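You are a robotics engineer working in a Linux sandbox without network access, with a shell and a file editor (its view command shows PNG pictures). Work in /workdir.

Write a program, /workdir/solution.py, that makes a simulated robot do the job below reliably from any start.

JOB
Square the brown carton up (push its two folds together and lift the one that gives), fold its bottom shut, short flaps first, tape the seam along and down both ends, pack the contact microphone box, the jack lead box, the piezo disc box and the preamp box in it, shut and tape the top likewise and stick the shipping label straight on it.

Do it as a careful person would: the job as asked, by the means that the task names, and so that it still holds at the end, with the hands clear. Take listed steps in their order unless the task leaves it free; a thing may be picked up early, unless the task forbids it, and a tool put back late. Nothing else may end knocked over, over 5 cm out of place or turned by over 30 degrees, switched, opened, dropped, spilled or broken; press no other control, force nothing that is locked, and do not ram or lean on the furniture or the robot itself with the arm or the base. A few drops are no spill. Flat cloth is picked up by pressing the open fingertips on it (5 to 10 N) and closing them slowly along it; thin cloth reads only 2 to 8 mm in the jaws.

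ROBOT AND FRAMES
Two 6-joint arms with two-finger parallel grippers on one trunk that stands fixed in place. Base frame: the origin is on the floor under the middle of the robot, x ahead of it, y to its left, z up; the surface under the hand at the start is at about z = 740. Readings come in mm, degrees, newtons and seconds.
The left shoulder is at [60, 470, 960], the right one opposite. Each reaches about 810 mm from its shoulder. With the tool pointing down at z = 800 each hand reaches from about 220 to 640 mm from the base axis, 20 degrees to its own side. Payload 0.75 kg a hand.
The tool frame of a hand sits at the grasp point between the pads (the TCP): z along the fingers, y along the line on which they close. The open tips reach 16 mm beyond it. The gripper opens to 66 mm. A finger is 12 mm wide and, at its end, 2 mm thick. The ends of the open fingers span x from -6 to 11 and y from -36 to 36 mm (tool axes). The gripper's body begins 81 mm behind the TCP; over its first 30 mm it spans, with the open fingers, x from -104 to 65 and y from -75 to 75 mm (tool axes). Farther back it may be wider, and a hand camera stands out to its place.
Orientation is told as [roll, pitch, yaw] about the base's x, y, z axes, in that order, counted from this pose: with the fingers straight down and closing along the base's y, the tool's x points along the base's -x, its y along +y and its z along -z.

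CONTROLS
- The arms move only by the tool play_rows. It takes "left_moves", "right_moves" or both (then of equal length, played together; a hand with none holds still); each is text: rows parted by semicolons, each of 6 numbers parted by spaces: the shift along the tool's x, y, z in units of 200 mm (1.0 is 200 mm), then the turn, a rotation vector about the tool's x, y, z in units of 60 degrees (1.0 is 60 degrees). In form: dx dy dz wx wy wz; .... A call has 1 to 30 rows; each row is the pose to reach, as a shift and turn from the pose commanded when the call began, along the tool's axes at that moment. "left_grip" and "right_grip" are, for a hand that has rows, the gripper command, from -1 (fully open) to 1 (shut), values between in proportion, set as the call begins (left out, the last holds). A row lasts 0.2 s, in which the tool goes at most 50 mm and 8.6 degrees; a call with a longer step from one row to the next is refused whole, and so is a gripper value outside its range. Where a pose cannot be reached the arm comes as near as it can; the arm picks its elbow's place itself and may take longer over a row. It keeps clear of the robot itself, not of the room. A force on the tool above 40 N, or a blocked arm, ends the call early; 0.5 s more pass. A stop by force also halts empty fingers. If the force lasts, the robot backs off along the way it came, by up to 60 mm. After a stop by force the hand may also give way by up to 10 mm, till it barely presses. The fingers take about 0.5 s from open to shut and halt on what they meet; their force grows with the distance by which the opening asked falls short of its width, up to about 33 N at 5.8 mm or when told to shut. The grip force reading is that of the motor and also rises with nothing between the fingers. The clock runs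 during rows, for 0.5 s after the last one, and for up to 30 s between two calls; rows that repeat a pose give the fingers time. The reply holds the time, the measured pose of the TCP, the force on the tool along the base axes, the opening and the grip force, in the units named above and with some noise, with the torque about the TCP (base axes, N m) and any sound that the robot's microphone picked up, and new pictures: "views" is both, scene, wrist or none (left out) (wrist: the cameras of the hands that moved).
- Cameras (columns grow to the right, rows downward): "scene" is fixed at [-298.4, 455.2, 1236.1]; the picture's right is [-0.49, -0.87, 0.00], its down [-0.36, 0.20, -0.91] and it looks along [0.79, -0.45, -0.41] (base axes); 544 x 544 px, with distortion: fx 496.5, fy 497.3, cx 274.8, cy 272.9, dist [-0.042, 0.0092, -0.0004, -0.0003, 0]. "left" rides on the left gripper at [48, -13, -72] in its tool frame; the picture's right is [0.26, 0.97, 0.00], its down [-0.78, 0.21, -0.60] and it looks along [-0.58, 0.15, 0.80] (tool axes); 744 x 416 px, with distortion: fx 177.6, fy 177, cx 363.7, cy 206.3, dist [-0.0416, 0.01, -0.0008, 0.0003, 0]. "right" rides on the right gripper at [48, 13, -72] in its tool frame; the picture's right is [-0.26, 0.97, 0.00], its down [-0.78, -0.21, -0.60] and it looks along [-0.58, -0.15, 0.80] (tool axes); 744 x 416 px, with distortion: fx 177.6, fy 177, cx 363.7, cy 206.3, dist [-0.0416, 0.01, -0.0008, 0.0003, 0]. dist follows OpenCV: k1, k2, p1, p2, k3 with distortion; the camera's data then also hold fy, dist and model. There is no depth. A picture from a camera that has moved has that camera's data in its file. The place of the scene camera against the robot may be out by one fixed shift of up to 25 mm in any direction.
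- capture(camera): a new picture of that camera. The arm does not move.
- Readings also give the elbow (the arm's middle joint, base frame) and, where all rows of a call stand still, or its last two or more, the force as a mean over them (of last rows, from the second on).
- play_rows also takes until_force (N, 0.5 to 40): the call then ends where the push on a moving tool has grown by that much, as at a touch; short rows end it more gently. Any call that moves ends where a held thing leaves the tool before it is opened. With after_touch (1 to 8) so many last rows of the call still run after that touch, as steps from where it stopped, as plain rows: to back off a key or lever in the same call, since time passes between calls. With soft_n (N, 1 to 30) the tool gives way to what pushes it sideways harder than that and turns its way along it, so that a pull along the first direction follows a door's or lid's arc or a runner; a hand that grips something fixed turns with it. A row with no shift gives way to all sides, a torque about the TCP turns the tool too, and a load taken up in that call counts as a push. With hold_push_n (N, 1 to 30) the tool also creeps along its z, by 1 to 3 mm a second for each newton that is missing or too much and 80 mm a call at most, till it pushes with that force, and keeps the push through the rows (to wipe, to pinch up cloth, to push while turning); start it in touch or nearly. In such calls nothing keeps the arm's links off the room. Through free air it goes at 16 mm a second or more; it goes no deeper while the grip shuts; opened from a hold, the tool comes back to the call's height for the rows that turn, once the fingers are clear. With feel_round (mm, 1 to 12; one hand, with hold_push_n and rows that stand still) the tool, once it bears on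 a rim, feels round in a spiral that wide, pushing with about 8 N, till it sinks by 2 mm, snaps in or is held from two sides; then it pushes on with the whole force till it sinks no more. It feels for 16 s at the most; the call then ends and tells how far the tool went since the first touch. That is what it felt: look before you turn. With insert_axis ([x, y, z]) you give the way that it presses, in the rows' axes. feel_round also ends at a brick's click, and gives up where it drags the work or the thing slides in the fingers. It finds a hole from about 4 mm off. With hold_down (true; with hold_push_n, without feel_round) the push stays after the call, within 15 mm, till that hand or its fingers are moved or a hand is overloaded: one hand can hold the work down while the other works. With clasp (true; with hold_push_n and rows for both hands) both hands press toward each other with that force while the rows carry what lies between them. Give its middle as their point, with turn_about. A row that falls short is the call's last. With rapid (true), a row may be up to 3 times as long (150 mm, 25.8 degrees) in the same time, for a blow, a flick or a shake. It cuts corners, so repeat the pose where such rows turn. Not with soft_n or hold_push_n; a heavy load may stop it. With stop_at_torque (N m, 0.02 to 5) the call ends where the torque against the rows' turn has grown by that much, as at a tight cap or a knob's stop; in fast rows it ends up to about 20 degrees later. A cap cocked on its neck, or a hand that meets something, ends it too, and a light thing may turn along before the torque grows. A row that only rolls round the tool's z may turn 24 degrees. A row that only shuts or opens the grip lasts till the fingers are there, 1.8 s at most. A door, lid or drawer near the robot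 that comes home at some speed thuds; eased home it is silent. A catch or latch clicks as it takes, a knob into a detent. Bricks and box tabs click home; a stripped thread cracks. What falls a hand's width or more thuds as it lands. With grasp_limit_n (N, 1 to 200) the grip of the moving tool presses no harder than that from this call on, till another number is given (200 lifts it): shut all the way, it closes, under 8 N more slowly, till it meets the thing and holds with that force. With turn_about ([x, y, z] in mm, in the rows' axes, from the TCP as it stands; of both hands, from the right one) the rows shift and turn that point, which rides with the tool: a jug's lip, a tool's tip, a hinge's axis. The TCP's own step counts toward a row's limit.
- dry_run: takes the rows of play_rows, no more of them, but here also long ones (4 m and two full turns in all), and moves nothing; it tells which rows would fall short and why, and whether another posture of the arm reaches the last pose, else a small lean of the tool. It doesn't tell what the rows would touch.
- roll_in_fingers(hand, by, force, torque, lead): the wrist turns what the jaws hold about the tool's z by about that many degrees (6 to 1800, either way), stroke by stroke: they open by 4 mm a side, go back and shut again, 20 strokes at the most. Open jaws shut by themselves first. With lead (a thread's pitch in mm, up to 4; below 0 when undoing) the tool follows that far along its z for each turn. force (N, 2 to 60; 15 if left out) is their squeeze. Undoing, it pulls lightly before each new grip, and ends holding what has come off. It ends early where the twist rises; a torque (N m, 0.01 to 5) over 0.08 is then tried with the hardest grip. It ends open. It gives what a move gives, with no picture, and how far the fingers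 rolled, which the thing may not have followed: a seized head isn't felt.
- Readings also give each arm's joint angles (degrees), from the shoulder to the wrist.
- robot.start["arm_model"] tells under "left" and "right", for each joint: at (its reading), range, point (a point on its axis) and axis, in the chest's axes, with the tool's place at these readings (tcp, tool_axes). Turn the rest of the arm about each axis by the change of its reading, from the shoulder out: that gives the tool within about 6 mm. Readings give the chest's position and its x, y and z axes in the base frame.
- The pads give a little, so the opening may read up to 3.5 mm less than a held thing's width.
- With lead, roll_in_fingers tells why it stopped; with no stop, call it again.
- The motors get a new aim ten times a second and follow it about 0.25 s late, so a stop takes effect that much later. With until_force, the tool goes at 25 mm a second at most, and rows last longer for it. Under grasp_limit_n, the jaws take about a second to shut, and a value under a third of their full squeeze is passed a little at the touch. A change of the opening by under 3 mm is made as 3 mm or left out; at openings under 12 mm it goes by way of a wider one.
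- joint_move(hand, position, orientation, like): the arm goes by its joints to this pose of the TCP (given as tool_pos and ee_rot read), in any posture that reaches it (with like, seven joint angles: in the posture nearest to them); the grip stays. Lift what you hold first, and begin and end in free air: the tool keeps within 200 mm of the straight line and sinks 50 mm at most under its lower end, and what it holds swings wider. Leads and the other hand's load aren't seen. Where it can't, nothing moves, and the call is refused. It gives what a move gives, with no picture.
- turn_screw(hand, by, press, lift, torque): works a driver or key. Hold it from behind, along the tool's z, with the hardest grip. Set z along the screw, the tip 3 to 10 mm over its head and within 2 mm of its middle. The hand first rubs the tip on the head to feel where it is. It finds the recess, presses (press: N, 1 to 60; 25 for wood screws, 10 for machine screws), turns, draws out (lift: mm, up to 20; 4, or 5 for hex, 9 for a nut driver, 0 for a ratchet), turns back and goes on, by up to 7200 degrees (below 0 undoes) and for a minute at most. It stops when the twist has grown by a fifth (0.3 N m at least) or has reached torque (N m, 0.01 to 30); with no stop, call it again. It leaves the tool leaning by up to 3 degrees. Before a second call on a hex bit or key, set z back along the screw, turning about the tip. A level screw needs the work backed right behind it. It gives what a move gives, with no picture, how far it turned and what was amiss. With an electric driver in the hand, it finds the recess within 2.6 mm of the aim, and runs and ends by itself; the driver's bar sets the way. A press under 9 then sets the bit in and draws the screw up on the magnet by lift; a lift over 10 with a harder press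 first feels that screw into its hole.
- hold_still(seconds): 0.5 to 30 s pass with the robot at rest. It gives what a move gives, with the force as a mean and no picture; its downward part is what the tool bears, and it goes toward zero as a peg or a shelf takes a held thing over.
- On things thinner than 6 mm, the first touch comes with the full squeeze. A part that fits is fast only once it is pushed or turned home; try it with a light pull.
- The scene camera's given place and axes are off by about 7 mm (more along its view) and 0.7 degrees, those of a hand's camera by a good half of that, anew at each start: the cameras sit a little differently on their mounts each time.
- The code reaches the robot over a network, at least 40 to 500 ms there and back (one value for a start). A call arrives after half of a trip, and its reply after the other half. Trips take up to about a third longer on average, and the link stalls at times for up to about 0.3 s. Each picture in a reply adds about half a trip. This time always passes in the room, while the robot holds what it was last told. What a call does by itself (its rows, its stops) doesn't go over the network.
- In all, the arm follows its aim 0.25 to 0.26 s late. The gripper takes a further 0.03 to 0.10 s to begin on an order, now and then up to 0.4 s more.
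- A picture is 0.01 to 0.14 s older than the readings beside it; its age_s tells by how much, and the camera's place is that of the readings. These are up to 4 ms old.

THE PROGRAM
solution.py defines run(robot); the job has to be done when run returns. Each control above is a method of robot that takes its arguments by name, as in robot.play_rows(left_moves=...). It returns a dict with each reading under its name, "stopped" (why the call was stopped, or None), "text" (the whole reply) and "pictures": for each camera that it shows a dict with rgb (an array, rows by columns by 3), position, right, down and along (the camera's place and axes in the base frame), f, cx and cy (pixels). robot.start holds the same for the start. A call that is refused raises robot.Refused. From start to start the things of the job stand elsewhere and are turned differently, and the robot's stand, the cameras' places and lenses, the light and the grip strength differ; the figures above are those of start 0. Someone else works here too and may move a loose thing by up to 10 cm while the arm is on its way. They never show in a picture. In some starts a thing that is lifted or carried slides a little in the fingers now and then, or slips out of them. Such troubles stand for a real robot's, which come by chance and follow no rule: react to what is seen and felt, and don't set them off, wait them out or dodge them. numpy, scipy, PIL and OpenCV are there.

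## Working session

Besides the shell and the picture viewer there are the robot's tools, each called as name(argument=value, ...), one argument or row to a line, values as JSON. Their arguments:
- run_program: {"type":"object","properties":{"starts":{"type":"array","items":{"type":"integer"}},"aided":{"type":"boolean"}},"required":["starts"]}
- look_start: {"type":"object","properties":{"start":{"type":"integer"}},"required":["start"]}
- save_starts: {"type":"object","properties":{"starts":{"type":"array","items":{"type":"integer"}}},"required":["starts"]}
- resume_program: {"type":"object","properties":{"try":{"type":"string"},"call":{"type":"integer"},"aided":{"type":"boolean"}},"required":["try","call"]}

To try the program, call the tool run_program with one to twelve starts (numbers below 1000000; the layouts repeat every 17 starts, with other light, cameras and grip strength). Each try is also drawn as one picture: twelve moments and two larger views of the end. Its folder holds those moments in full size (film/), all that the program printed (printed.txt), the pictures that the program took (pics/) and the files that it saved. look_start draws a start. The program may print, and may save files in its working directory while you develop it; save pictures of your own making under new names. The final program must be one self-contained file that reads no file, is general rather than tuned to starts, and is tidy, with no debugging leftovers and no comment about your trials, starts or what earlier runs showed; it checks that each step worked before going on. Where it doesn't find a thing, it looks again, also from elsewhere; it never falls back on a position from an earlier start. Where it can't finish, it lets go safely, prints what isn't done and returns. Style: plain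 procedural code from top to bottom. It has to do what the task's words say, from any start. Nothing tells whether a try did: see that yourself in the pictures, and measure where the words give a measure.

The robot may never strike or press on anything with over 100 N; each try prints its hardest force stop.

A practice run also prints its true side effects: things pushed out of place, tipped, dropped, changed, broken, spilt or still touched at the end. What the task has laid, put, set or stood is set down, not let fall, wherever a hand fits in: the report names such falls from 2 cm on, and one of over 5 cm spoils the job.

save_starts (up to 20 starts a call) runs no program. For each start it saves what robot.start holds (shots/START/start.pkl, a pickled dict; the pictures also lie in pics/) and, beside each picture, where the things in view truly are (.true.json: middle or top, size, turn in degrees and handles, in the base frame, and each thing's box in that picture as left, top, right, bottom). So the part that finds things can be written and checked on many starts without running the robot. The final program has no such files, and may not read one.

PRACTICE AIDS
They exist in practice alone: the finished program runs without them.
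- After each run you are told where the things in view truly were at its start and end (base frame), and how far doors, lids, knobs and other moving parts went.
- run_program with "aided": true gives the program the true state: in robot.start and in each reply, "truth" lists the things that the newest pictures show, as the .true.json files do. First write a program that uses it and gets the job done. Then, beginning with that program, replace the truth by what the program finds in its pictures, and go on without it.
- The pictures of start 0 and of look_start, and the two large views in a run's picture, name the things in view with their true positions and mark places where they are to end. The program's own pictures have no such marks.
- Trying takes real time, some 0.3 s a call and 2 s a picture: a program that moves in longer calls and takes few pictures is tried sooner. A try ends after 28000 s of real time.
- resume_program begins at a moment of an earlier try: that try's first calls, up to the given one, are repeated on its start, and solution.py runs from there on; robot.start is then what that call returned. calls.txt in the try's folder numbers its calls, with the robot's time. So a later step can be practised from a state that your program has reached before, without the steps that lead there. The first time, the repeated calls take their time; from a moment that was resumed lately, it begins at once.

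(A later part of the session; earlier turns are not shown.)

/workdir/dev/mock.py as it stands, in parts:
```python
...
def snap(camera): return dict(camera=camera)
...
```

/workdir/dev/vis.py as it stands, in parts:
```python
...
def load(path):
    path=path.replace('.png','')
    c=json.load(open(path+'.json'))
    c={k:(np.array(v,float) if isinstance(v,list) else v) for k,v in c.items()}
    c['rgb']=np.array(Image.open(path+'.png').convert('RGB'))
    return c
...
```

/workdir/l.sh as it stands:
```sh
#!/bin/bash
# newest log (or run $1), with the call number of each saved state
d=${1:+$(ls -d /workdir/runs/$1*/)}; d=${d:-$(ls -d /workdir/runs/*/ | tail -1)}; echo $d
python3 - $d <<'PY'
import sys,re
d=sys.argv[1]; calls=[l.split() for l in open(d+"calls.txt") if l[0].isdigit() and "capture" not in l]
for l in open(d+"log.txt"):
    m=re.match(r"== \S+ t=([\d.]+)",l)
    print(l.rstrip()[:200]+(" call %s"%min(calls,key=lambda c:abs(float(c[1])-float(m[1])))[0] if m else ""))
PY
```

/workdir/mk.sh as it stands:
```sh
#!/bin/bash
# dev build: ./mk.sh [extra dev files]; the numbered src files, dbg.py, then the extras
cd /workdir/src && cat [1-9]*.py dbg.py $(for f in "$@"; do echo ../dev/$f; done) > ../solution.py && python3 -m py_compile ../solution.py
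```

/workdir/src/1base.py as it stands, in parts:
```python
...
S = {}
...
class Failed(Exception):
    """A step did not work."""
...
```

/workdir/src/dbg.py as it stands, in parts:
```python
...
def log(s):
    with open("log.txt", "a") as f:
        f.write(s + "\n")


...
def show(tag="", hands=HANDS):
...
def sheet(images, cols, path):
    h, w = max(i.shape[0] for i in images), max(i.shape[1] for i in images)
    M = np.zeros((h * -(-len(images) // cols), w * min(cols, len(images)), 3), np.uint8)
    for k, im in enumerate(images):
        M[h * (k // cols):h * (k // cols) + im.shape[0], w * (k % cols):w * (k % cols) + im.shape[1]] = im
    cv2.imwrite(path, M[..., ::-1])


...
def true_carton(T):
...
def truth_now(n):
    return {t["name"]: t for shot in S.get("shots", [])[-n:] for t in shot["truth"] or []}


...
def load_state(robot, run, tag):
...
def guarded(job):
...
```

```bash
cd /workdir && cat src/90pack.py src/dbg.py; cat dev/f6.py; cat dev/fm.py
```

```text
# ---------------------------------------------------------------- turning over and packing

SLOTS = {"contact microphone box": (35, 0, -15, 16, 0), "jack lead box": (-35, 0, 15, 16, 0),
         "piezo disc box": (37, 90, 10, 12, 36), "preamp box": (-37, -90, -10, 12, 32)}
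BOX_IN_HAND = dict(x=5, y=1, z=4, phi=2, roll=2, pitch=6)
FLOOR = TABLE + 7.5


def turn_over():
    """Cradle two opposite corners in the open jaws, lift the carton and roll it half a turn about that diagonal."""
    c, corner = WORLD["carton"], V(LONG / 2 + CARD, SHORT / 2 + CARD)
    skew, low = bearing(corner), TABLE + (CARD + DEEP) / 2

    def poses(x, y, z, diagonal, roll, gap, force):
        T, pitch, hands = spin(roll * heading(diagonal)), 32 * cosd(roll), {}
        for h in HANDS:
            out, up = SIDE[h] * T @ heading(diagonal + skew - 45), T @ EZ
            edge = V(x, y, z) - 28 * up + SIDE[h] * norm(corner) * heading(diagonal)
            hands[h] = tip(edge + out * (gap - 33 + 6 * abs(sind(pitch))), frame(-out * cosd(pitch) - up * sind(pitch), up))
        return hands

    def pushes(*key):
        return {h: -SIDE[h] * key[-1] * heading(key[3]) for h in HANDS}

    def span():
        return norm(np.subtract(*[where(h)[0] for h in HANDS])) - norm(np.subtract(*[aim(h)[0] for h in HANDS]))

    now, air, end = (c["x"], c["y"], c["z"], c["phi"] - skew, 0), (400, -15, 935, 100), (380, -12, low, 118, 180)
    clasp = [(*np.add(now, (0, 0, 60, 0, 0)), 45, 0), (*now, 45, 0), (*now, 0, 0), (*now, 0, 10)]
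    roll = [(*air, angle, 0, 10) for angle in range(0, 181, 15)]
    down = [(*np.add(end, (0, 0, z, 0, 0)), gap, force) for z, gap, force in ((18, 0, 10), (-5, 0, 10), (0, 0, 0), (16, 42, 0), (70, 46, 0))]
    why(paths_of(poses, clasp + roll + down), 66, "carton")  #dbg
    reach(paths_of(poses, clasp + roll + down), {h: 66 for h in HANDS})
    glide(poses, clasp, 6, pushes)
    show("clasp %.0f" % span())  #dbg
    glide(poses, clasp[-1:] + roll[:1], 8, pushes)
    show("up %.0f" % span())  #dbg
    glide(poses, roll, 2, pushes)
    show("rolled %.0f" % span())  #dbg
    glide(poses, roll[-1:] + down[:1], 13, pushes)
    glide(poses, down, 5, pushes)
    c.update(x=end[0], y=end[1], z=low, phi=end[3] - skew, lower=90, sway=0, upper0=0, upper1=0, upper2=0, upper3=0)


def spread_long_flaps(place):
    """Pinch the long flaps, turn the carton to (x, y, phi) by them, and bend them outward to make room for the hand."""
    c = WORLD["carton"]

    def poses(x, y, phi, lift, angle, radius, lean, along, width, *forces):
        hands = {}
        for h in HANDS:
            u, out = SIDE[h] * heading(phi), SIDE[h] * heading(phi - 90)
            hinge = V(x, y, c["z"] + DEEP / 2 + lift) + (SHORT + CARD) / 2 * out + along * u
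            up, side = EZ * cosd(lean) + out * sind(lean), out * cosd(lean) - EZ * sind(lean)
            hands[h] = tip(on_flap(hinge, out, angle, radius, -min(width, 2)) + width / 2 * side, frame(-up * cosd(20) - u * sind(20), u))
        return hands

    def pushes(*key):
        return {h: SIDE[h] * key[-2] * heading(key[2] - 90) - key[-1] * EZ for h in HANDS}

    now = (c["x"], c["y"], c["phi"])
    keys = [(*now, 0, 0, 105, 0, 45, 0, 0, 0), (*now, 0, 0, 50, 0, 45, 0, 0, 0), (*now, 6, 0, 50, 0, 45, 0, 0, 0), (*place, 6, 0, 50, 0, 45, 0, 0, 0)]
    keys += [(*place, *key) for key in (
        (-2, 0, 50, 0, 45, 0, 0, 0), (-2, -30, 50, 30, 45, 0, 0, 0), (-2, -30, 50, 30, 45, 30, 0, 0), (0, -38, 52, 28, 15, 30, 0, 1), (0, -60, 54, 28, 0, 30, 2, 4),
        (0, -85, 56, 25, 0, 30, 0, 5), (0, -105, 56, 15, 0, 30, -1, 5), (0, -60, 56, 15, 0, 30, 0, 0), (0, -25, 105, 15, 0, 30, 0, 0))]
    reach(paths_of(poses, keys), {h: 40 for h in HANDS})
    settle(HANDS)
    glide(poses, keys[:2], 5)
    grip(HANDS, 0)
    show("pinch")  #dbg
    if min(map(opening, HANDS)) < 1:
        grip(HANDS, 40)
        withdraw(HANDS, 55 * EZ)
        return
    glide(poses, keys[1:3], 2)
    glide(poses, keys[2:4], 12)
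    glide(poses, keys[3:6], 5)
    glide(poses, keys[5:7], 3, grips={h: 30 for h in HANDS})
    glide(poses, keys[6:], 6, pushes)
    c.update(zip(("x", "y", "phi"), place), upper0=-50, upper2=-50)


def pitched(roll, pitch):
    """Tool axes that point down, leaning about the x axis by roll and toward it by pitch."""
    return spin(roll * EX) @ frame(V(-sind(pitch), 0, -cosd(pitch)), EX)


def slot_pose(name):
    """The tool's pose that sets the held box down in its slot. The hand leans clear of the carton's wall."""
    (top, u, v), (across, turn, roll, pitch, under), (place, axes) = carton_top(), SLOTS[name], S["grasp"]["left"]
    R = about_z(bearing(u) + turn) @ pitched(roll, pitch)
    return level(top, FLOOR + under + np.abs(R @ axes)[2] @ BOXES[name] / 2) + across * v - R @ place, R


def box_grasp(name):
    """The tool's pose for the best grip across a box's width."""
    (p, R), height, choices = pose_of(WORLD[name]), BOXES[name][2], []
    for turn, roll, pitch in ((a, b, c) for a in (0, 180) for b in (0, -12, 12) for c in (6, 15, 24)):
        grasp = tip(p + R[:, 2] * (height / 2 - min(height - 9 - abs(roll) / 2, 22)), R @ about_z(turn) @ pitched(roll, pitch))
        path = [shifted(grasp, -70 * grasp[1][:, 2]), grasp, shifted(grasp, 80 * EZ)]
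        q = posture("left", path)
        if q is not None:
            room = min(headroom({"left": path}, 66, name), distance_between(finger_parts(grasp, 66), things_about(name)))
            choices.append((2 * min(room, 6) - abs(pitch - 15) / 3 - abs(roll) / 2 - abs(q[5]) / 30 + min(q[2] - 55, 0) / 2, grasp))
    if not choices:
        raise Failed("the %s is out of reach" % name)
    log("  grasp score %.0f" % max(c[0] for c in choices))  #dbg
    return max(choices, key=lambda choice: choice[0])[1]


def holds(h, width):
    return abs(opening(h) - width + 1) < 4


def pick_box(name):
    """Pick a box up with the left hand. Tells whether it is in the jaws."""
    h = "left"
    find(name, LOOSE, [h])
    for _ in range(3):
        grasp, (p, R) = box_grasp(name), pose_of(WORLD[name])
        held = R.T @ (grasp[0] - p), R.T @ grasp[1]
        reach({h: [shifted(grasp, -70 * grasp[1][:, 2]), grasp, shifted(grasp, 80 * EZ)]}, {h: 66})
        settle([h])
        if not locate(name, [snap(h), snap("scene")], LOOSE):
            return False
        if norm(middle_of(name) - p) < 10 and angle_between(pose_of(WORLD[name])[1], R) < 12:
            break
    p, R = pose_of(WORLD[name])
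    grasp = p + R @ held[0], R @ held[1]
    go({h: shifted(grasp, -35 * grasp[1][:, 2])}, 14)
    settle([h])
    if go({h: grasp}, 7):
        grip([h], 0, 6, grasp_limit_n=14)
    show("held", [h])  #dbg
    if not holds(h, BOXES[name][1]):
        grip([h], 66)
    withdraw([h], 80 * EZ)
    if not holds(h, BOXES[name][1]):
        return False
    carry(h, name, (grasp[1].T @ (p - grasp[0]), grasp[1].T @ R))
    del WORLD[name]
    return True


def put_box(name):
    """Set the held box down in its slot. Tells whether it was still in the jaws by then."""
    h, width, (across, turn) = "left", BOXES[name][1], SLOTS[name][:2]
    put, (top, u, v) = slot_pose(name), carton_top()
    above = level(top, 910) + 25 * u + across / 3 * v, put[1]
    reach({h: [above, put]})
    settle([h])
    look_in_hand(h, name, BOX_IN_HAND, [h, "right"])
    locate("carton", [snap(camera) for camera in ("right", "scene")], UPRIGHT)
    if holds(h, width):
        put = slot_pose(name)
        held = S["held"][h]; empty(h); why({h: [shifted(put, 50 * EZ), put]}, width + 7, *BOXES); S["held"][h] = held  #dbg
        go({h: shifted(put, -42 * put[1][:, 2] * cosd(turn) + 25 * EZ * abs(sind(turn)))}, 16)
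        settle([h])
        go({h: put}, 6)
        show("put", [h])  #dbg
    held, (p, R), (place, axes) = holds(h, width), where(h), S["grasp"][h]
    WORLD[name] = dict(zip("xy", p + R @ place), z=FLOOR + SLOTS[name][4] + BOXES[name][2] / 2, phi=bearing(R @ axes[:, 0]), roll=0, pitch=0)
    grip([h], width + 7, grasp_limit_n=200)
    empty(h)
    go({h: shifted(aim(h), -40 * put[1][:, 2])}, 10)
    go({h: above})
    locate(name, [snap(h), snap("right")], LOOSE, 0)
    return held
# ---------------------------------------------------------------- dev only
import json, pickle, glob, os, time


def log(s):
    with open("log.txt", "a") as f:
        f.write(s + "\n")


def after_call(rows):
    rep = S["last"]
    extra = [l for l in rep["text"].split("\n") if not l.startswith(("time_s", "left_", "right_", "chest", "truth", "picture", "scene", "heard: rip", "heard: snap")) and "joints allow" not in l]
    extra = [l for l in extra if l and not l.startswith("stops so far")]
    if extra:
        log("   !! %.1f " % rep["time_s"] + " / ".join(extra)[:130])


def show(tag="", hands=HANDS):
    r = S["last"]
    s = "%s t=%.1f" % (tag, r["time_s"])
    for h in hands:
        p = where(h)[0]
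        s += " | %s %s off %s F %s w %.1f" % (h[0], np.round(p).astype(int).tolist(), np.round(p - aim(h)[0]).astype(int).tolist(), np.round(r[h + "_ft_force"]).astype(int).tolist(), r[h + "_grip_width"])
    log(s.replace(", ", ","))


def keep_shot(camera, r):
    S.setdefault("shots", []).append(dict(cam=camera, pic=r["pictures"][camera], motors={h: motors(h) for h in HANDS}, width={h: opening(h) for h in HANDS}, truth=r.get("truth"), t=S["last"]["time_s"], world={k: dict(v) for k, v in WORLD.items()}))


def overlay(view, names, zoom=1):
    im = np.clip(view["rgb"], 0, 255)
    im = np.where((view["free"] < 300)[..., None], 0.6 * im + V(60, 0, 60), im).astype(np.uint8)
    im = cv2.resize(im, None, fx=zoom, fy=zoom, interpolation=cv2.INTER_CUBIC)
    for name in names:
        ids, pixels, out, ends = contour(name, view)
        if len(ids):
            good = edges_near(name, view, pixels, out, 1, 2)[1].max(axis=1) > 0.15
            for p, e, g in zip(pixels, ends, good):
                cv2.circle(im, tuple(int(round(v)) for v in ((p + 0.5) * zoom - 0.5) * 16), 14 + 6 * zoom, ((0, 255, 0) if g else (255, 0, 0)) if e else ((0, 255, 255) if g else (0, 0, 255)), -1, cv2.LINE_AA, 4)
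    return im


def sheet(images, cols, path):
    h, w = max(i.shape[0] for i in images), max(i.shape[1] for i in images)
    M = np.zeros((h * -(-len(images) // cols), w * min(cols, len(images)), 3), np.uint8)
    for k, im in enumerate(images):
        M[h * (k // cols):h * (k // cols) + im.shape[0], w * (k % cols):w * (k % cols) + im.shape[1]] = im
    cv2.imwrite(path, M[..., ::-1])


TRUE_NAMES = {"gun": "red tape gun", "label": "shipping label"}


def true_carton(T):
    W = {k.replace("brown carton", "").strip(): v for k, v in T.items() if k.startswith("brown carton")}
    s = ""
    for a, b in (("", "back wall"), ("left wall", "right wall")):
        if a in W and b in W:
            s = "%s" % np.round((V(*W[a]["centre"]) + W[b]["centre"]) / 2).astype(int).tolist()
    if "" in W: s += " yaw %.0f tilt %.0f" % (W[""]["yaw"], W[""]["tilt"])
    if "left wall" in W and "right wall" in W: s += " phi %.0f" % bearing(V(*W["left wall"]["centre"]) - W["right wall"]["centre"])
    th = [W[k]["now"] for k in ("left wall", "right wall") if k in W]
    s += " th %s" % ("%.0f" % th[0] if th else "?")
    for end in ("bottom", "top"):
        s += " %s " % end[0] + "/".join("%.0f" % W[k]["now"] if k in W else "?" for k in ("%s %s flap" % (side, end) for side in ("back", "left", "front", "right")))
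    return s.replace(", ", ",")


def truth_now(n):
    return {t["name"]: t for shot in S.get("shots", [])[-n:] for t in shot["truth"] or []}


def report(name, views, share, tries):
    T, t = truth_now(len(views)), WORLD[name]
    s = "  see#%d %s %.2f%s [%.0f,%.0f,%.0f] phi %.0f" % (len(S["shots"]), name[:6], share, "*" * (tries > 1), t["x"], t["y"], t["z"], t["phi"])
    if name == "carton":
        s += " th %.0f " % t["theta"] + "/".join("%.0f" % t["upper%d" % i] for i in range(4)) + " || " + true_carton(T)
    elif TRUE_NAMES.get(name, name) in T:
        tr = T[TRUE_NAMES.get(name, name)]
        p, R = pose_of(t)
        s += " tilt %.0f || err %s yaw %.0f tilt %s" % (np.degrees(np.arccos(R[2, 2])), np.round(p + R @ V(45, 17.5, 0) * (name == "gun") - tr["centre"]).astype(int).tolist(), wrap(t["phi"] - tr["yaw"] - 90 * (name != "gun"), 180), tr["tilt"])
    log(s)
    if name == "carton" or share < 0.7 or S.get("draw"):
        sheet([overlay(v, [name]) for v in views[-3:]], 3, "see_%03d_%s.jpg" % (len(S["shots"]), name[:3]))


def true_roller(tag, top, u, cam="scene"):
    r = S["robot"].capture(camera=cam); T = {t["name"]: t for t in r.get("truth") or []}
    p, R = where("right"); C = np.column_stack([u, np.cross(u, EZ), EZ])
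    s = "  %s read %s F %s w %.1f" % (tag, (C.T @ (p + R @ S["contact"]["right"] - top)).round().astype(int).tolist(), (C.T @ S["last"]["right_ft_force"]).round().astype(int).tolist(), opening("right"))
    if "red tape gun" in T:
        g, hd = V(*T["red tape gun"]["centre"]), V(*T["red tape gun"]["handles"][0])
        a = unit(g - hd); z = R @ S["grasp"]["right"][1][:, 2]; z = unit(z - a * (z @ a)); x = spin(-9.94 * z) @ a
        s += " true %s lean %.0f tip %.0f" % ((C.T @ (g + 141.5 * x - 50.5 * np.cross(z, x) - top)).round().astype(int).tolist(), np.degrees(np.arctan2(-x @ u, -x[2])), np.degrees(np.arcsin(z[2])))
    for k, o in (("brown carton left wall", 106.75 * u), ("brown carton", -76.75 * C[:, 1])):
        if k in T: s += " c %s" % (C.T @ (T[k]["centre"] - o - top))[:2].round().astype(int).tolist(); break
    log(s.replace(", ", ",") + " " + S["heard"].replace("heard: ", "").replace("rip, ", "r").replace("rip", "r")[S.get("told", 0):]); S["told"] = len(S["heard"].replace("heard: ", "").replace("rip, ", "r").replace("rip", "r"))


def save_state(tag):
    state = {k: v for k, v in S.items() if k not in ("robot", "shots", "last")}; state["saved"] = S["last"]["time_s"]
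    pickle.dump((state, WORLD), open("state_%s.pkl" % tag, "wb"))
    log("== %s t=%.1f" % (tag, S["last"]["time_s"]))


def load_state(robot, run, tag):
    state, world = pickle.load(open("/workdir/runs/%s/state_%s.pkl" % (run, tag), "rb"))
    S.update(state, robot=robot, last=robot.start, shots=[])
    assert abs(state.get("saved", robot.start["time_s"]) - robot.start["time_s"]) < 0.25, state["saved"]
    WORLD.update(world); S.setdefault("grasp", {}); WORLD["carton"].setdefault("sway", 0)
    if int(run[:3]) <= 60: S["props"][0] = (LEAFLET, S["props"][0][1] - 335 * EX, np.eye(3))
    if int(run[:3]) <= 60: WORLD["gun"].update(zip("xy", pose_of(WORLD["gun"])[0] - pose_of(WORLD["gun"])[1] @ V(80.5, 24.8, 0)))


def dump_shots():
    shots = S.get("shots", [])
    for shot in shots:
        if shot["pic"] is not None and shot["pic"]["rgb"].ndim == 3:
            shot["pic"] = dict(shot["pic"], rgb=cv2.imencode(".png", shot["pic"]["rgb"])[1].ravel())
    pickle.dump(shots, open("shots.pkl", "wb"))


def guarded(job):
    import traceback
    try:
        job()
    except Exception:
        log(" | ".join(l.strip() for l in traceback.format_exc().splitlines()[-12:] if "~~" not in l and "^^" not in l and "File" not in l)[-400:])
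    dump_shots()




def why(paths, width, *but):
    names = ["table", "slab", "baseL", "baseR"] + ["prop%d" % i for i in range(len(S["props"]))]
    names += ["%s%d" % (n[:6], i) for n in WORLD if n not in but for i in range(len(parts_of(n, WORLD[n])))]
    solids, out = planes(FIXTURES + things_about(*but)), []
    for h, path in paths.items():
        plan = trace(h, path)
        if not plan:
            out.append("%s unreachable" % h); continue
        g, k, b = min((gaps(balls(h, q, width)[i:i + 1], solids).min(), k, i) for k, q in enumerate(plan) for i in range(2 * len(FINGER_BALLS), len(balls(h, q, width))))
        ball = balls(h, plan[k], width)[b:b + 1]
        out.append("%s %.0f %s step %d/%d ball %d at %s" % (h[0], g, names[gaps(ball, solids).argmin()], k, len(plan), b - 2 * len(FINGER_BALLS), ball[0, :3].round().astype(int).tolist()))
    log("  room " + " | ".join(out))
def run(robot):
    load_state(robot, "068_start0", "creased")
    def job():
        ok = shut_long_flaps(); save_state("shut")
        if ok:
            rest = take_gun(); log("taped %s" % tape_seam()); save_state("taped")
            return_gun(rest); find("carton", UPRIGHT); save_state("top")
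    guarded(job)
def run(robot):
    begin(robot)
    def job():
        calibrate(); survey()
        c = WORLD["carton"]
        spread_tube(19); c["theta"] = 20
        stand_up(); twist_square(141); crease_short_flaps((*BENCH, 135)); shut_long_flaps(); c["phi"] = 139
        rest = take_gun(); tape_seam(); return_gun(rest)
        log("-- flip"); turn_over(); spread_long_flaps((*BENCH, 135))
        swing({"left": parked("left")}); turn_to({"right": (middle_of("carton") + 40 * EZ, 330, 0, 45)})
        for name in BOXES: pick_box(name); put_box(name)
        log("-- top"); crease_short_flaps((*BENCH, 135)); shut_long_flaps(); c["phi"] = 139
        rest = take_gun(); tape_seam(); return_gun(rest)
    guarded(job)
```

```bash
cd /workdir && ./l.sh 068 | tail -40; ./l.sh 069; ls runs/069_start0 runs/069_start0/pics | head -40; tail -20 runs/069_start0/calls.txt | cut -c1-200
```

```text
== shut t=697.8 call 344
  see#7 gun 0.83 [399,-285,770] phi 7 tilt 0 || err [-1, -1, 1] yaw -1 tilt 0
gun t=715.3 | r [400,-285,771] off [2,0,3] F [-5,-4,4] w 21.7
  see#9 gun 0.68 [-1,-1,-3] phi 1 tilt 86 || err [-4, -2, -1] yaw 30 tilt 86
grasp [-1.8  0.6  0.1] [156.   31.  100.3]
  see#11 carton 0.61 [391,-30,790] phi 141 th 88 90/92/90/92 || [388,-26,790] yaw -39 tilt 90 phi 141 th 92 b ?/?/?/? t -12/90/90/90
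  -142 -52 -40 read [-141,0,-51] F [8,-8,-1] w 21.7 true [-142,4,-49] lean -40 tip -0 c [6,1]
  -130 -52 -40 read [-130,-1,-55] F [-10,11,-10] w 21.7 true [-131,2,-55] lean -40 tip 1 c [6,1]
  -120 -52 -40 read [-115,-1,-52] F [-12,10,-10] w 21.7 true [-117,4,-53] lean -40 tip -1 c [6,1] r
  -120 -30 -38 read [-114,-2,-27] F [-12,10,-9] w 21.7 true [-116,1,-27] lean -38 tip -0 c [6,1]
  -120  -8 -28 read [-115,0,-5] F [-12,10,-8] w 21.7 true [-116,3,-5] lean -28 tip -0 c [6,1]
  -118   8 -21 read [-106,1,9] F [-7,10,-6] w 21.7 true [-106,4,10] lean -22 tip 0 c [6,1]
  -116   9 -21 read [-105,2,10] F [-8,10,-5] w 21.7 true [-106,8,11] lean -22 tip -1 c [6,1]
   -98  14 -20 read [-108,-3,4] F [-9,10,-4] w 21.7 true [-112,1,4] lean -18 tip 0 c [6,1]
   -80  14 -18 read [-108,-6,4] F [-10,8,2] w 21.7 true [-111,-2,5] lean -14 tip -0 c [6,1]
   -55  14 -16 read [-100,-4,6] F [-13,6,6] w 22.2 true [-110,0,5] lean -8 tip -1 c [6,1]
   -30  14 -15 read [-71,3,12] F [-16,6,11] w 25.9 true [-112,4,5] lean 3 tip -1 c [6,1]
behind t=765.4 | l [420,32,855] off [1,-2,3] F [2,-1,17] w 65.8
  see#13 carton 0.15 [390,-35,790] phi 144 th 88 90/92/90/92 || [304,48,790] yaw -49 tilt 90 phi 131 th 92 b ?/?/?/? t -12/90/90/90
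     5  14 -12 read [31,-24,-27] F [-8,11,-7] w 24.0 true [0,-38,-32] lean -1 tip 11 c [116,24]
    40  14  -5 read [39,-33,-44] F [-5,5,-8] w 24.6 true [2,-52,-45] lean 8 tip 14 c [116,24]
    70  14  12 read [41,-43,-55] F [-15,-7,0] w 27.2 true [-14,-64,-34] lean 36 tip 16 c [116,25]
  see#15 carton 0.18 [391,-33,790] phi 145 th 88 90/92/90/92 || [304,48,790] yaw -49 tilt 90 phi 131 th 92 b ?/?/?/? t -12/90/90/90
    92  14  28 read [83,-41,-58] F [-12,-7,5] w 31.6 true [12,-66,4] lean 66 tip 15 c [116,25] snap
   108  13  40 read [104,-37,-66] F [-10,-8,3] w 31.6 true [46,-67,8] lean 76 tip 11 c [128,51]
   118   4  48 read [110,-31,-67] F [-12,-10,5] w 30.4 true [65,-66,8] lean 82 tip 9 c [129,68]
   120 -12  55 read [109,-25,-74] F [-9,-5,7] w 30.2 true [74,-58,8] lean 91 tip 6 c [129,68]
   120 -32  59 read [107,-15,-69] F [-7,-7,9] w 30.1 true [75,-58,10] lean 90 tip 2 c [129,68]
   120 -52  59 read [107,-8,-67] F [4,3,8] w 30.1 true [73,-52,9] lean 89 tip 0 c [129,68]
   120 -52  50 read [101,-5,-58] F [7,9,0] w 30.2 true [55,-54,10] lean 76 tip 2 c [129,68]
   120 -52  42 read [108,-4,-50] F [6,7,2] w 30.0 true [54,-54,7] lean 67 tip 4 c [129,68]
   123 -52  35 read [113,0,-45] F [6,6,4] w 29.8 true [52,-54,7] lean 61 tip 6 c [129,68]
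   126 -52  28 read [118,4,-38] F [7,5,12] w 29.8 true [51,-54,6] lean 54 tip 7 c [129,68]
   150 -42  28 read [129,2,-49] F [-8,-6,9] w 31.1 true [59,-60,6] lean 59 tip 9 c [129,68]
   150  39  15 read [204,-8,17] F [2,3,-8] w 21.7 true [207,-77,26] lean 3 tip 24 c [145,98]
taped False
== taped t=800.7 call 423
gun down t=818.9 | r [400,-284,770] off [0,0,1] F [-5,-3,2] w 21.7
  see#18 carton 0.69* [259,97,790] phi 90 th 88 92/90/92/88 || [258,98,790] yaw -90 tilt 90 phi 90 th 92 b ?/?/?/? t -31/89/53/89
== top t=829.2 call 434
/workdir/runs/069_start0/
room 21
long t=687.2 | l [413,11,900] off [-1,0,-9] F [1,5,-4] w 66.0 | r [309,-110,890] off [-1,3,0] F [-6,-7,1] w 65.7
   !! 691.6 stopped in row 19 (right hand): the force on the tool passed its limit at 40 N (the readings are from after the stop); the command
long t=691.6 | l [416,13,905] off [0,0,0] F [2,-1,1] w 65.9 | r [354,-74,872] off [0,0,0] F [0,-1,0] w 66.0
long t=697.4 | l [357,-8,854] off [-7,-3,-2] F [1,-3,14] w 65.7 | r [356,-89,834] off [-1,1,2] F [-1,-2,1] w 62.3
  see#3 carton 0.76 [390,-26,790] phi 139 th 88 91/92/-6/92 || [388,-22,790] yaw -40 tilt 90 phi 140 th 92 b ?/90/90/90 t -6/90/90/90
== shut t=699.9 call 344
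runs/069_start0:
calls.txt
film
film.png
log.txt
pics
printed.txt
see_003_car.jpg
shots.pkl
solution.py
state_shut.pkl

runs/069_start0/pics:
403_left.json
403_left.png
404_right.json
404_right.png
405_scene.json
405_scene.png
328 643.0 s play_rows
329 648.6 s play_rows
330 654.3 s play_rows
331 656.4 s play_rows
332 657.9 s play_rows
333 663.0 s play_rows
334 664.9 s play_rows
335 668.0 s play_rows
336 674.6 s play_rows
337 679.5 s play_rows
338 680.6 s play_rows
339 681.7 s play_rows
340 682.8 s play_rows
341 687.2 s play_rows
342 691.6 s play_rows
343 697.4 s play_rows
344 699.9 s play_rows
345 700.1 s capture
346 700.5 s capture
347 700.8 s capture
```

```bash
cd /workdir && ./l.sh 068 | head -14; python3 - <<'E'
import pickle,numpy as np
st,W=pickle.load(open('runs/068_start0/state_creased.pkl','rb'))
print({k:round(float(v),1) for k,v in W['carton'].items()})
E
cat >> src/dbg.py <<'E'


def peek(tag, cams=("scene", "right")):
    views = [snap(c) for c in cams]
    show(tag); log("     " + true_carton(truth_now(len(cams))))
    S.setdefault("peeks", []).append(np.hstack([cv2.resize(np.clip(v["rgb"], 0, 255).astype(np.uint8)[(slice(150, 400), slice(100, 400)) if v["camera"] == "scene" else (slice(0, 416), slice(122, 622))], (360, 300)) for v in views]))
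    cv2.putText(S["peeks"][-1], tag, (3, 14), 0, 0.5, (255, 255, 0), 1)
    sheet(S["peeks"][-12:], 4 // len(cams), "peek.jpg")
E
cat dev/mock.py | head -80
```

```text
/workdir/runs/068_start0/
room 25
   !! 656.4 stopped in row 2 (right hand): the held thing left the tool; the commanded pose is now the measured one
creased t=657.9 | l [319,63,817] off [0,-1,1] F [1,-1,-2] w 20.9 | r [442,-108,822] off [5,-3,5] F [4,1,-7] w 18.5
  see#3 carton 0.90 [390,-29,790] phi 136 th 88 -27/89/-54/88 || [391,-28,790] yaw -43 tilt 90 phi 137 th 92 b 90/90/90/90 t -52/89/-26/86
== creased t=674.6 call 336
room 21
long t=689.8 | l [407,6,921] off [-1,-2,9] F [-1,4,0] w 65.9 | r [356,-93,832] off [0,-3,0] F [0,0,2] w 66.0
long t=695.3 | l [359,-6,854] off [-5,-1,-2] F [1,-3,16] w 65.5 | r [359,-91,834] off [2,-1,2] F [-1,-2,1] w 66.0
  see#5 carton 0.64 [390,-30,790] phi 141 th 88 90/92/90/92 || [388,-26,790] yaw -39 tilt 90 phi 141 th 92 b 90/90/?/90 t -12/90/90/90
== shut t=697.8 call 344
  see#7 gun 0.83 [399,-285,770] phi 7 tilt 0 || err [-1, -1, 1] yaw -1 tilt 0
gun t=715.3 | r [400,-285,771] off [2,0,3] F [-5,-4,4] w 21.7
  see#9 gun 0.68 [-1,-1,-3] phi 1 tilt 86 || err [-4, -2, -1] yaw 30 tilt 86
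{'x': 389.9, 'y': -28.9, 'z': 790.3, 'phi': 136.5, 'theta': 87.7, 'tilt': 90.0, 'lower': 90.0, 'upper0': -27.4, 'upper1': 89.2, 'upper2': -53.6, 'upper3': 87.5, 'sway': 0.0}
"""Kinematic dry run of solution.py: python3 mock.py START"""
import sys, os, pickle, glob, json, numpy as np
os.makedirs("/tmp/mock", exist_ok=True); os.chdir("/tmp/mock")
for f in glob.glob("*"):
    if os.path.isfile(f): os.remove(f)
exec(open("/workdir/solution.py").read())
def to_rpy(R): return Rotation.from_matrix(R @ DOWNWARD).as_euler("xyz", degrees=True)
def true_things(s):
    T = {}
    for c in ("scene", "left", "right"):
        for t in json.load(open(f"/workdir/shots/{s}/pics/000_{c}.true.json"))["things"]: T[t["name"]] = t
    return T
class Mock:
    class Refused(Exception): pass
    def __init__(s, start):
        st = pickle.load(open("/workdir/shots/%s/start.pkl" % start, "rb"))
        s.q = {h: np.array(st[h + "_joint angles"], float)[[0, 1, 3, 4, 5, 6]] for h in HANDS}
        s.t, s.w, s.calls = 0, {h: 66.0 for h in HANDS}, 0
        s.cmd = {h: fk(h, s.q[h]) for h in HANDS}
        s.start = dict(s.rep(), truth=list(true_things(start).values())); del s.start["pictures"]
    def rep(s):
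        r = dict(time_s=s.t, stopped=None, text="", truth=[], pictures={c: None for c in HANDS + ("scene",)})
        for h in HANDS:
            p, R = fk(h, s.q[h])
            r.update({h + "_tool_pos": p.tolist(), h + "_ee_rot": to_rpy(R).tolist(), h + "_joint angles": np.insert(s.q[h], 2, 0).tolist(),
                      h + "_ft_force": [0, 0, 0], h + "_wrist_torque": [0, 0, 0], h + "_grip_width": s.w[h], h + "_gripper_force": 0})
        return r
    def joint_move(s, hand, **k): s.cmd[hand] = fk(hand, s.q[hand]); return s.rep()
    def play_rows(s, **k):
        s.calls += 1
        rows = {h: np.array([[float(v) for v in r.split()] for r in k[h + "_moves"].split(";")]) for h in HANDS if h + "_moves" in k}
        worst = 1e9; base = dict(s.cmd); n = len(next(iter(rows.values()))); assert n <= 30
        for h in HANDS:
            if h + "_grip" in k: assert h in rows; s.w[h] = max(3, 33 * (1 - k[h + "_grip"]))
        for i in range(n):
            for h, R in rows.items():
                p0, R0 = base[h]
                pose = (p0 + R0 @ R[i, :3] * 200, R0 @ spin(R[i, 3:] * 60))
                mm, deg = norm(pose[0] - s.cmd[h][0]), angle_between(pose[1], s.cmd[h][1])
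                if mm > 50 or deg > 8.6: print("call", s.calls, h, "row", i, "too long", round(mm), round(deg, 1))
                s.cmd[h] = pose
                q = min((s.q[h] + wrap(b - s.q[h]) for b in branches(h, pose)), key=lambda b: np.abs(b - s.q[h]).sum(), default=None)
                if q is None: print("call", s.calls, h, "row", i, "out of reach")
                else: s.q[h] = q
            worst = min(worst, apart(*(balls(h, s.q[h], s.w[h]) for h in HANDS)))
        if worst < 5: print("call", s.calls, "hands within %.0f" % worst, [f.name + str(f.lineno) for f in __import__("traceback").extract_stack()[-8:-4]])
        s.t += 0.2 * n + 0.6
        return s.rep()
    def hold_still(s, seconds): s.t += seconds; return s.rep()
    def capture(s, camera): return dict(s.rep(), truth=[])
def snap(camera): return dict(camera=camera)
def calibrate():
    T = {t["name"]: t for t in S["robot"].start["truth"]}; S["T"] = T
    X, Y = T["brown carton front top flap"]["centre"][:2]; X -= 86
    WORLD["carton"] = dict(x=X, y=Y - 75, z=0, phi=90, theta=2, tilt=0, lower=0, sway=0, upper0=0, upper1=0, upper2=0, upper3=0)
    swing({h: parked(h) for h in HANDS})
    S["props"] = [None, (LEAFLET, V(X, Y - 75, TABLE), np.eye(3))]
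def locate(name, views, spreads, radius=0):
    t, T = WORLD[name], S["T"]
    if "base" not in t and name not in S.setdefault("mocked", ["carton"]):
        S["mocked"].append(name)
        tr = T.get(TRUE_NAMES.get(name, name)); c = WORLD["carton"]
        if tr is None: tr = dict(centre=[c["x"] + 10, c["y"] + (-275 if name == "gun" else 400), 769], yaw=6)
        t.update(zip("xyz", tr["centre"]), phi=wrap(tr["yaw"] + 90 * (name != "gun"), 180))
        if name == "gun": t.update(zip("xyz", V(*tr["centre"]) - about_z(tr["yaw"]) @ V(45, 17.5, 0)))
    return True
def holds(h, width): return True
_survey = survey
def survey():
    S["props"][0] = S["props"][1]; _survey()
if __name__ == "__main__":
    for start in sys.argv[1:]:
        robot = Mock(start); t0 = time.time()
        log("#### %s" % start); run(robot)
        print("mock", start, "ok:", robot.calls, "calls, t=%.0f, cpu %.1f" % (robot.t, time.time() - t0))
```

```bash
cd /workdir && cat > dev/f7.py <<'E'
_glide = glide
def glide(poses, keys, n=6, pushes=None, **options):
    for a, b in zip(keys, keys[1:]):
        ok = _glide(poses, [a, b], n, pushes, **options)
        peek("%d %d" % (b[0], b[2]))
        if not ok or b[2] == 90: raise Failed("stop")
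def run(robot):
    load_state(robot, "068_start0", "creased")
    guarded(shut_long_flaps)
E
./mk.sh f7.py
```

```text
(no output)
```

resume_program(
  try="068_start0",
  call=336,
  aided=true,
)

```text
start 0: the program ran to its end; ended at 702 s after 28 calls; force stops 0; side effects: pk carton back is still touched; pk carton front top is still touched; pk carton back top is still touched; picture: runs/070_start0/film.png
truly, at the start (base frame, mm): brown carton middle [424.0, 85.0, 742.0], turned -90.0 degrees; contact microphone box middle [418.0, 416.0, 767.0], turned 76.0 degrees; brown carton inside top [382.0, 85.0, 818.0], turned -90.0 degrees; jack lead box middle [453.0, 251.0, 764.0], turned -176.0 degrees; piezo disc box middle [603.0, 314.0, 762.0], turned 47.0 degrees; preamp box middle [312.0, 270.0, 766.0], turned 41.0 degrees; shipping label middle [427.0, -441.0, 815.0], turned -84.0 degrees; brown carton back bottom flap middle [338.0, -65.0, 751.0], turned to 0.0 degrees (shut 90.0, open 0.0); brown carton back wall middle [425.0, -65.0, 751.0], turned to 178.0 degrees (shut 90.0, open 0.0); brown carton right bottom flap middle [342.0, -95.0, 744.0], turned to -0.0 degrees (shut 90.0, open 0.0); brown carton front bottom flap middle [338.0, 85.0, 742.0], turned to 0.0 degrees (shut 90.0, open 0.0); brown carton left bottom flap middle [342.0, 115.0, 748.0], turned to 0.0 degrees (shut 90.0, open 0.0); brown carton back top flap middle [511.0, -65.0, 751.0], turned to 0.0 degrees (shut 90.0, open 0.0); brown carton left wall middle [424.0, 115.0, 748.0], turned to 2.0 degrees (shut 90.0, open 0.0); brown carton front top flap middle [511.0, 85.0, 742.0], turned to 0.0 degrees (shut 90.0, open 0.0); brown carton left top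 flap middle [507.0, 115.0, 748.0], turned to 0.0 degrees (shut 90.0, open 0.0)
truly, at the end (base frame, mm): brown carton middle [444.0, 23.0, 790.0], turned -44.0 degrees; piezo disc box middle [414.0, -4.0, 797.0], turned 136.0 degrees; preamp box middle [361.0, -53.0, 796.0], turned -45.0 degrees; shipping label middle [427.0, -441.0, 815.0], turned -84.0 degrees; brown carton back top flap middle [332.0, -86.0, 876.0], turned to -4.4 degrees (shut 90.0, open 0.0); brown carton back wall middle [334.0, -83.0, 790.0], turned to 87.9 degrees (shut 90.0, open 0.0); brown carton front top flap middle [442.0, 21.0, 876.0], turned to 5.5 degrees (shut 90.0, open 0.0); brown carton right top flap middle [440.0, -77.0, 837.0], turned to 86.1 degrees (shut 90.0, open 0.0); brown carton back bottom flap middle [360.0, -56.0, 742.0], turned to 90.0 degrees (shut 90.0, open 0.0); brown carton left top flap middle [339.0, 16.0, 835.0], turned to 88.6 degrees (shut 90.0, open 0.0); brown carton right wall middle [466.0, -104.0, 790.0], turned to 92.1 degrees (shut 90.0, open 0.0); brown carton right bottom flap middle [440.0, -77.0, 745.0], turned to 89.7 degrees (shut 90.0, open 0.0); brown carton left wall middle [312.0, 44.0, 790.0], turned to 92.1 degrees (shut 90.0, open 0.0); red tape gun middle [442.0, -262.0, 769.0], turned 8.0 degrees; label feeder middle [453.0, -438.0, 777.0], turned -84.0 degrees; order board middle [442.0, 357.0, 744.0], turned -83.0 degrees
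truly, parts that move: brown carton back bottom flap turns from 90 (shut) to 0 (open) degrees: 0 at the start, 0 to 90.1 on the way, 90 at the end; brown carton back wall turns from 90 (shut) to 0 (open) degrees: 178 at the start, 87.8 to 178 on the way, 87.9 at the end; brown carton right bottom flap turns from 90 (shut) to 0 (open) degrees: -0 at the start, -0 to 89.8 on the way, 89.7 at the end; brown carton front bottom flap turns from 90 (shut) to 0 (open) degrees: 0 at the start, 0 to 90.1 on the way, 90 at the end; brown carton left bottom flap turns from 90 (shut) to 0 (open) degrees: 0 at the start, 0 to 89.8 on the way, 89.8 at the end; brown carton back top flap turns from 90 (shut) to 0 (open) degrees: 0 at the start, -52.4 to 21 on the way, -4.4 at the end; brown carton left wall turns from 90 (shut) to 0 (open) degrees: 2 at the start, 2 to 92.2 on the way, 92.1 at the end; brown carton front top flap turns from 90 (shut) to 0 (open) degrees: 0 at the start, -26.5 to 11.7 on the way, 5.5 at the end
```

```bash
cd /workdir && ./l.sh
```

```text
/workdir/runs/070_start0/
room 21
-35 -61 t=684.7 | l [446,43,887] off [2,0,-4] F [2,-1,3] w 65.7 | r [274,-152,852] off [0,-1,-2] F [-4,-4,3] w 66.0
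     [391,-28,790] yaw -43 tilt 90 phi 137 th 92 b 90/90/?/90 t -52/89/-26/86
-21 -36 t=687.3 | l [426,26,893] off [-7,-6,-7] F [2,1,-5] w 65.9 | r [286,-138,875] off [1,2,0] F [-1,1,-3] w 65.8
     [391,-28,790] yaw -43 tilt 90 phi 137 th 92 b 90/?/?/90 t -33/89/-17/86
0 0 t=689.9 | l [414,11,902] off [0,-1,-7] F [0,5,-4] w 66.0 | r [310,-109,891] off [0,4,1] F [-4,-7,1] w 65.8
     [388,-30,791] yaw -44 tilt 91 phi 136 th 92 b 90/?/90/90 t 7/89/-7/86
long t=689.9 | l [414,11,902] off [0,-1,-7] F [0,5,-4] w 66.0 | r [310,-109,891] off [0,4,1] F [-4,-7,1] w 65.8
12 14 t=692.1 | l [387,-9,905] off [-16,-14,-6] F [5,-4,-5] w 66.0 | r [325,-99,895] off [2,5,5] F [-4,-7,2] w 66.0
     [367,-50,792] yaw -42 tilt 92 phi 138 th 92 b 90/?/90/90 t 10/89/-4/86
12 28 t=694.3 | l [390,-7,906] off [-13,-12,-5] F [6,-4,-6] w 66.0 | r [334,-91,888] off [-1,3,2] F [-7,-8,4] w 66.0
     [372,-44,790] yaw -42 tilt 90 phi 138 th 92 b 90/?/?/90 t 21/89/4/86
12 45 t=696.5 | l [399,0,906] off [-4,-5,-5] F [5,0,-5] w 66.0 | r [345,-86,872] off [-2,1,-2] F [-8,-11,8] w 66.0
     [384,-34,790] yaw -42 tilt 90 phi 138 th 92 b 90/?/?/90 t 7/89/8/86
10 68 t=698.7 | l [409,7,908] off [4,1,-4] F [1,4,-6] w 66.0 | r [354,-76,871] off [-1,9,20] F [-16,-17,25] w 64.8
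     [394,-22,790] yaw -43 tilt 90 phi 137 th 92 b 90/?/?/90 t 6/89/12/87
6 90 t=700.8 | l [407,4,909] off [-1,-4,-3] F [4,-4,-4] w 66.0 | r [354,-87,833] off [-3,3,1] F [-2,-4,13] w 66.0
     [389,-30,790] yaw -44 tilt 90 phi 136 th 92 b 90/?/?/90 t -4/89/6/86
Traceback (most recent call last): | job() | glide(poses, part, 4 + 2 * (part[0] == keys[0]), lambda *key: {"left": -key[4] * v - key[5] * EZ, "right": key[4] * v - key[6] * EZ}) | if not ok or b[2] =
```

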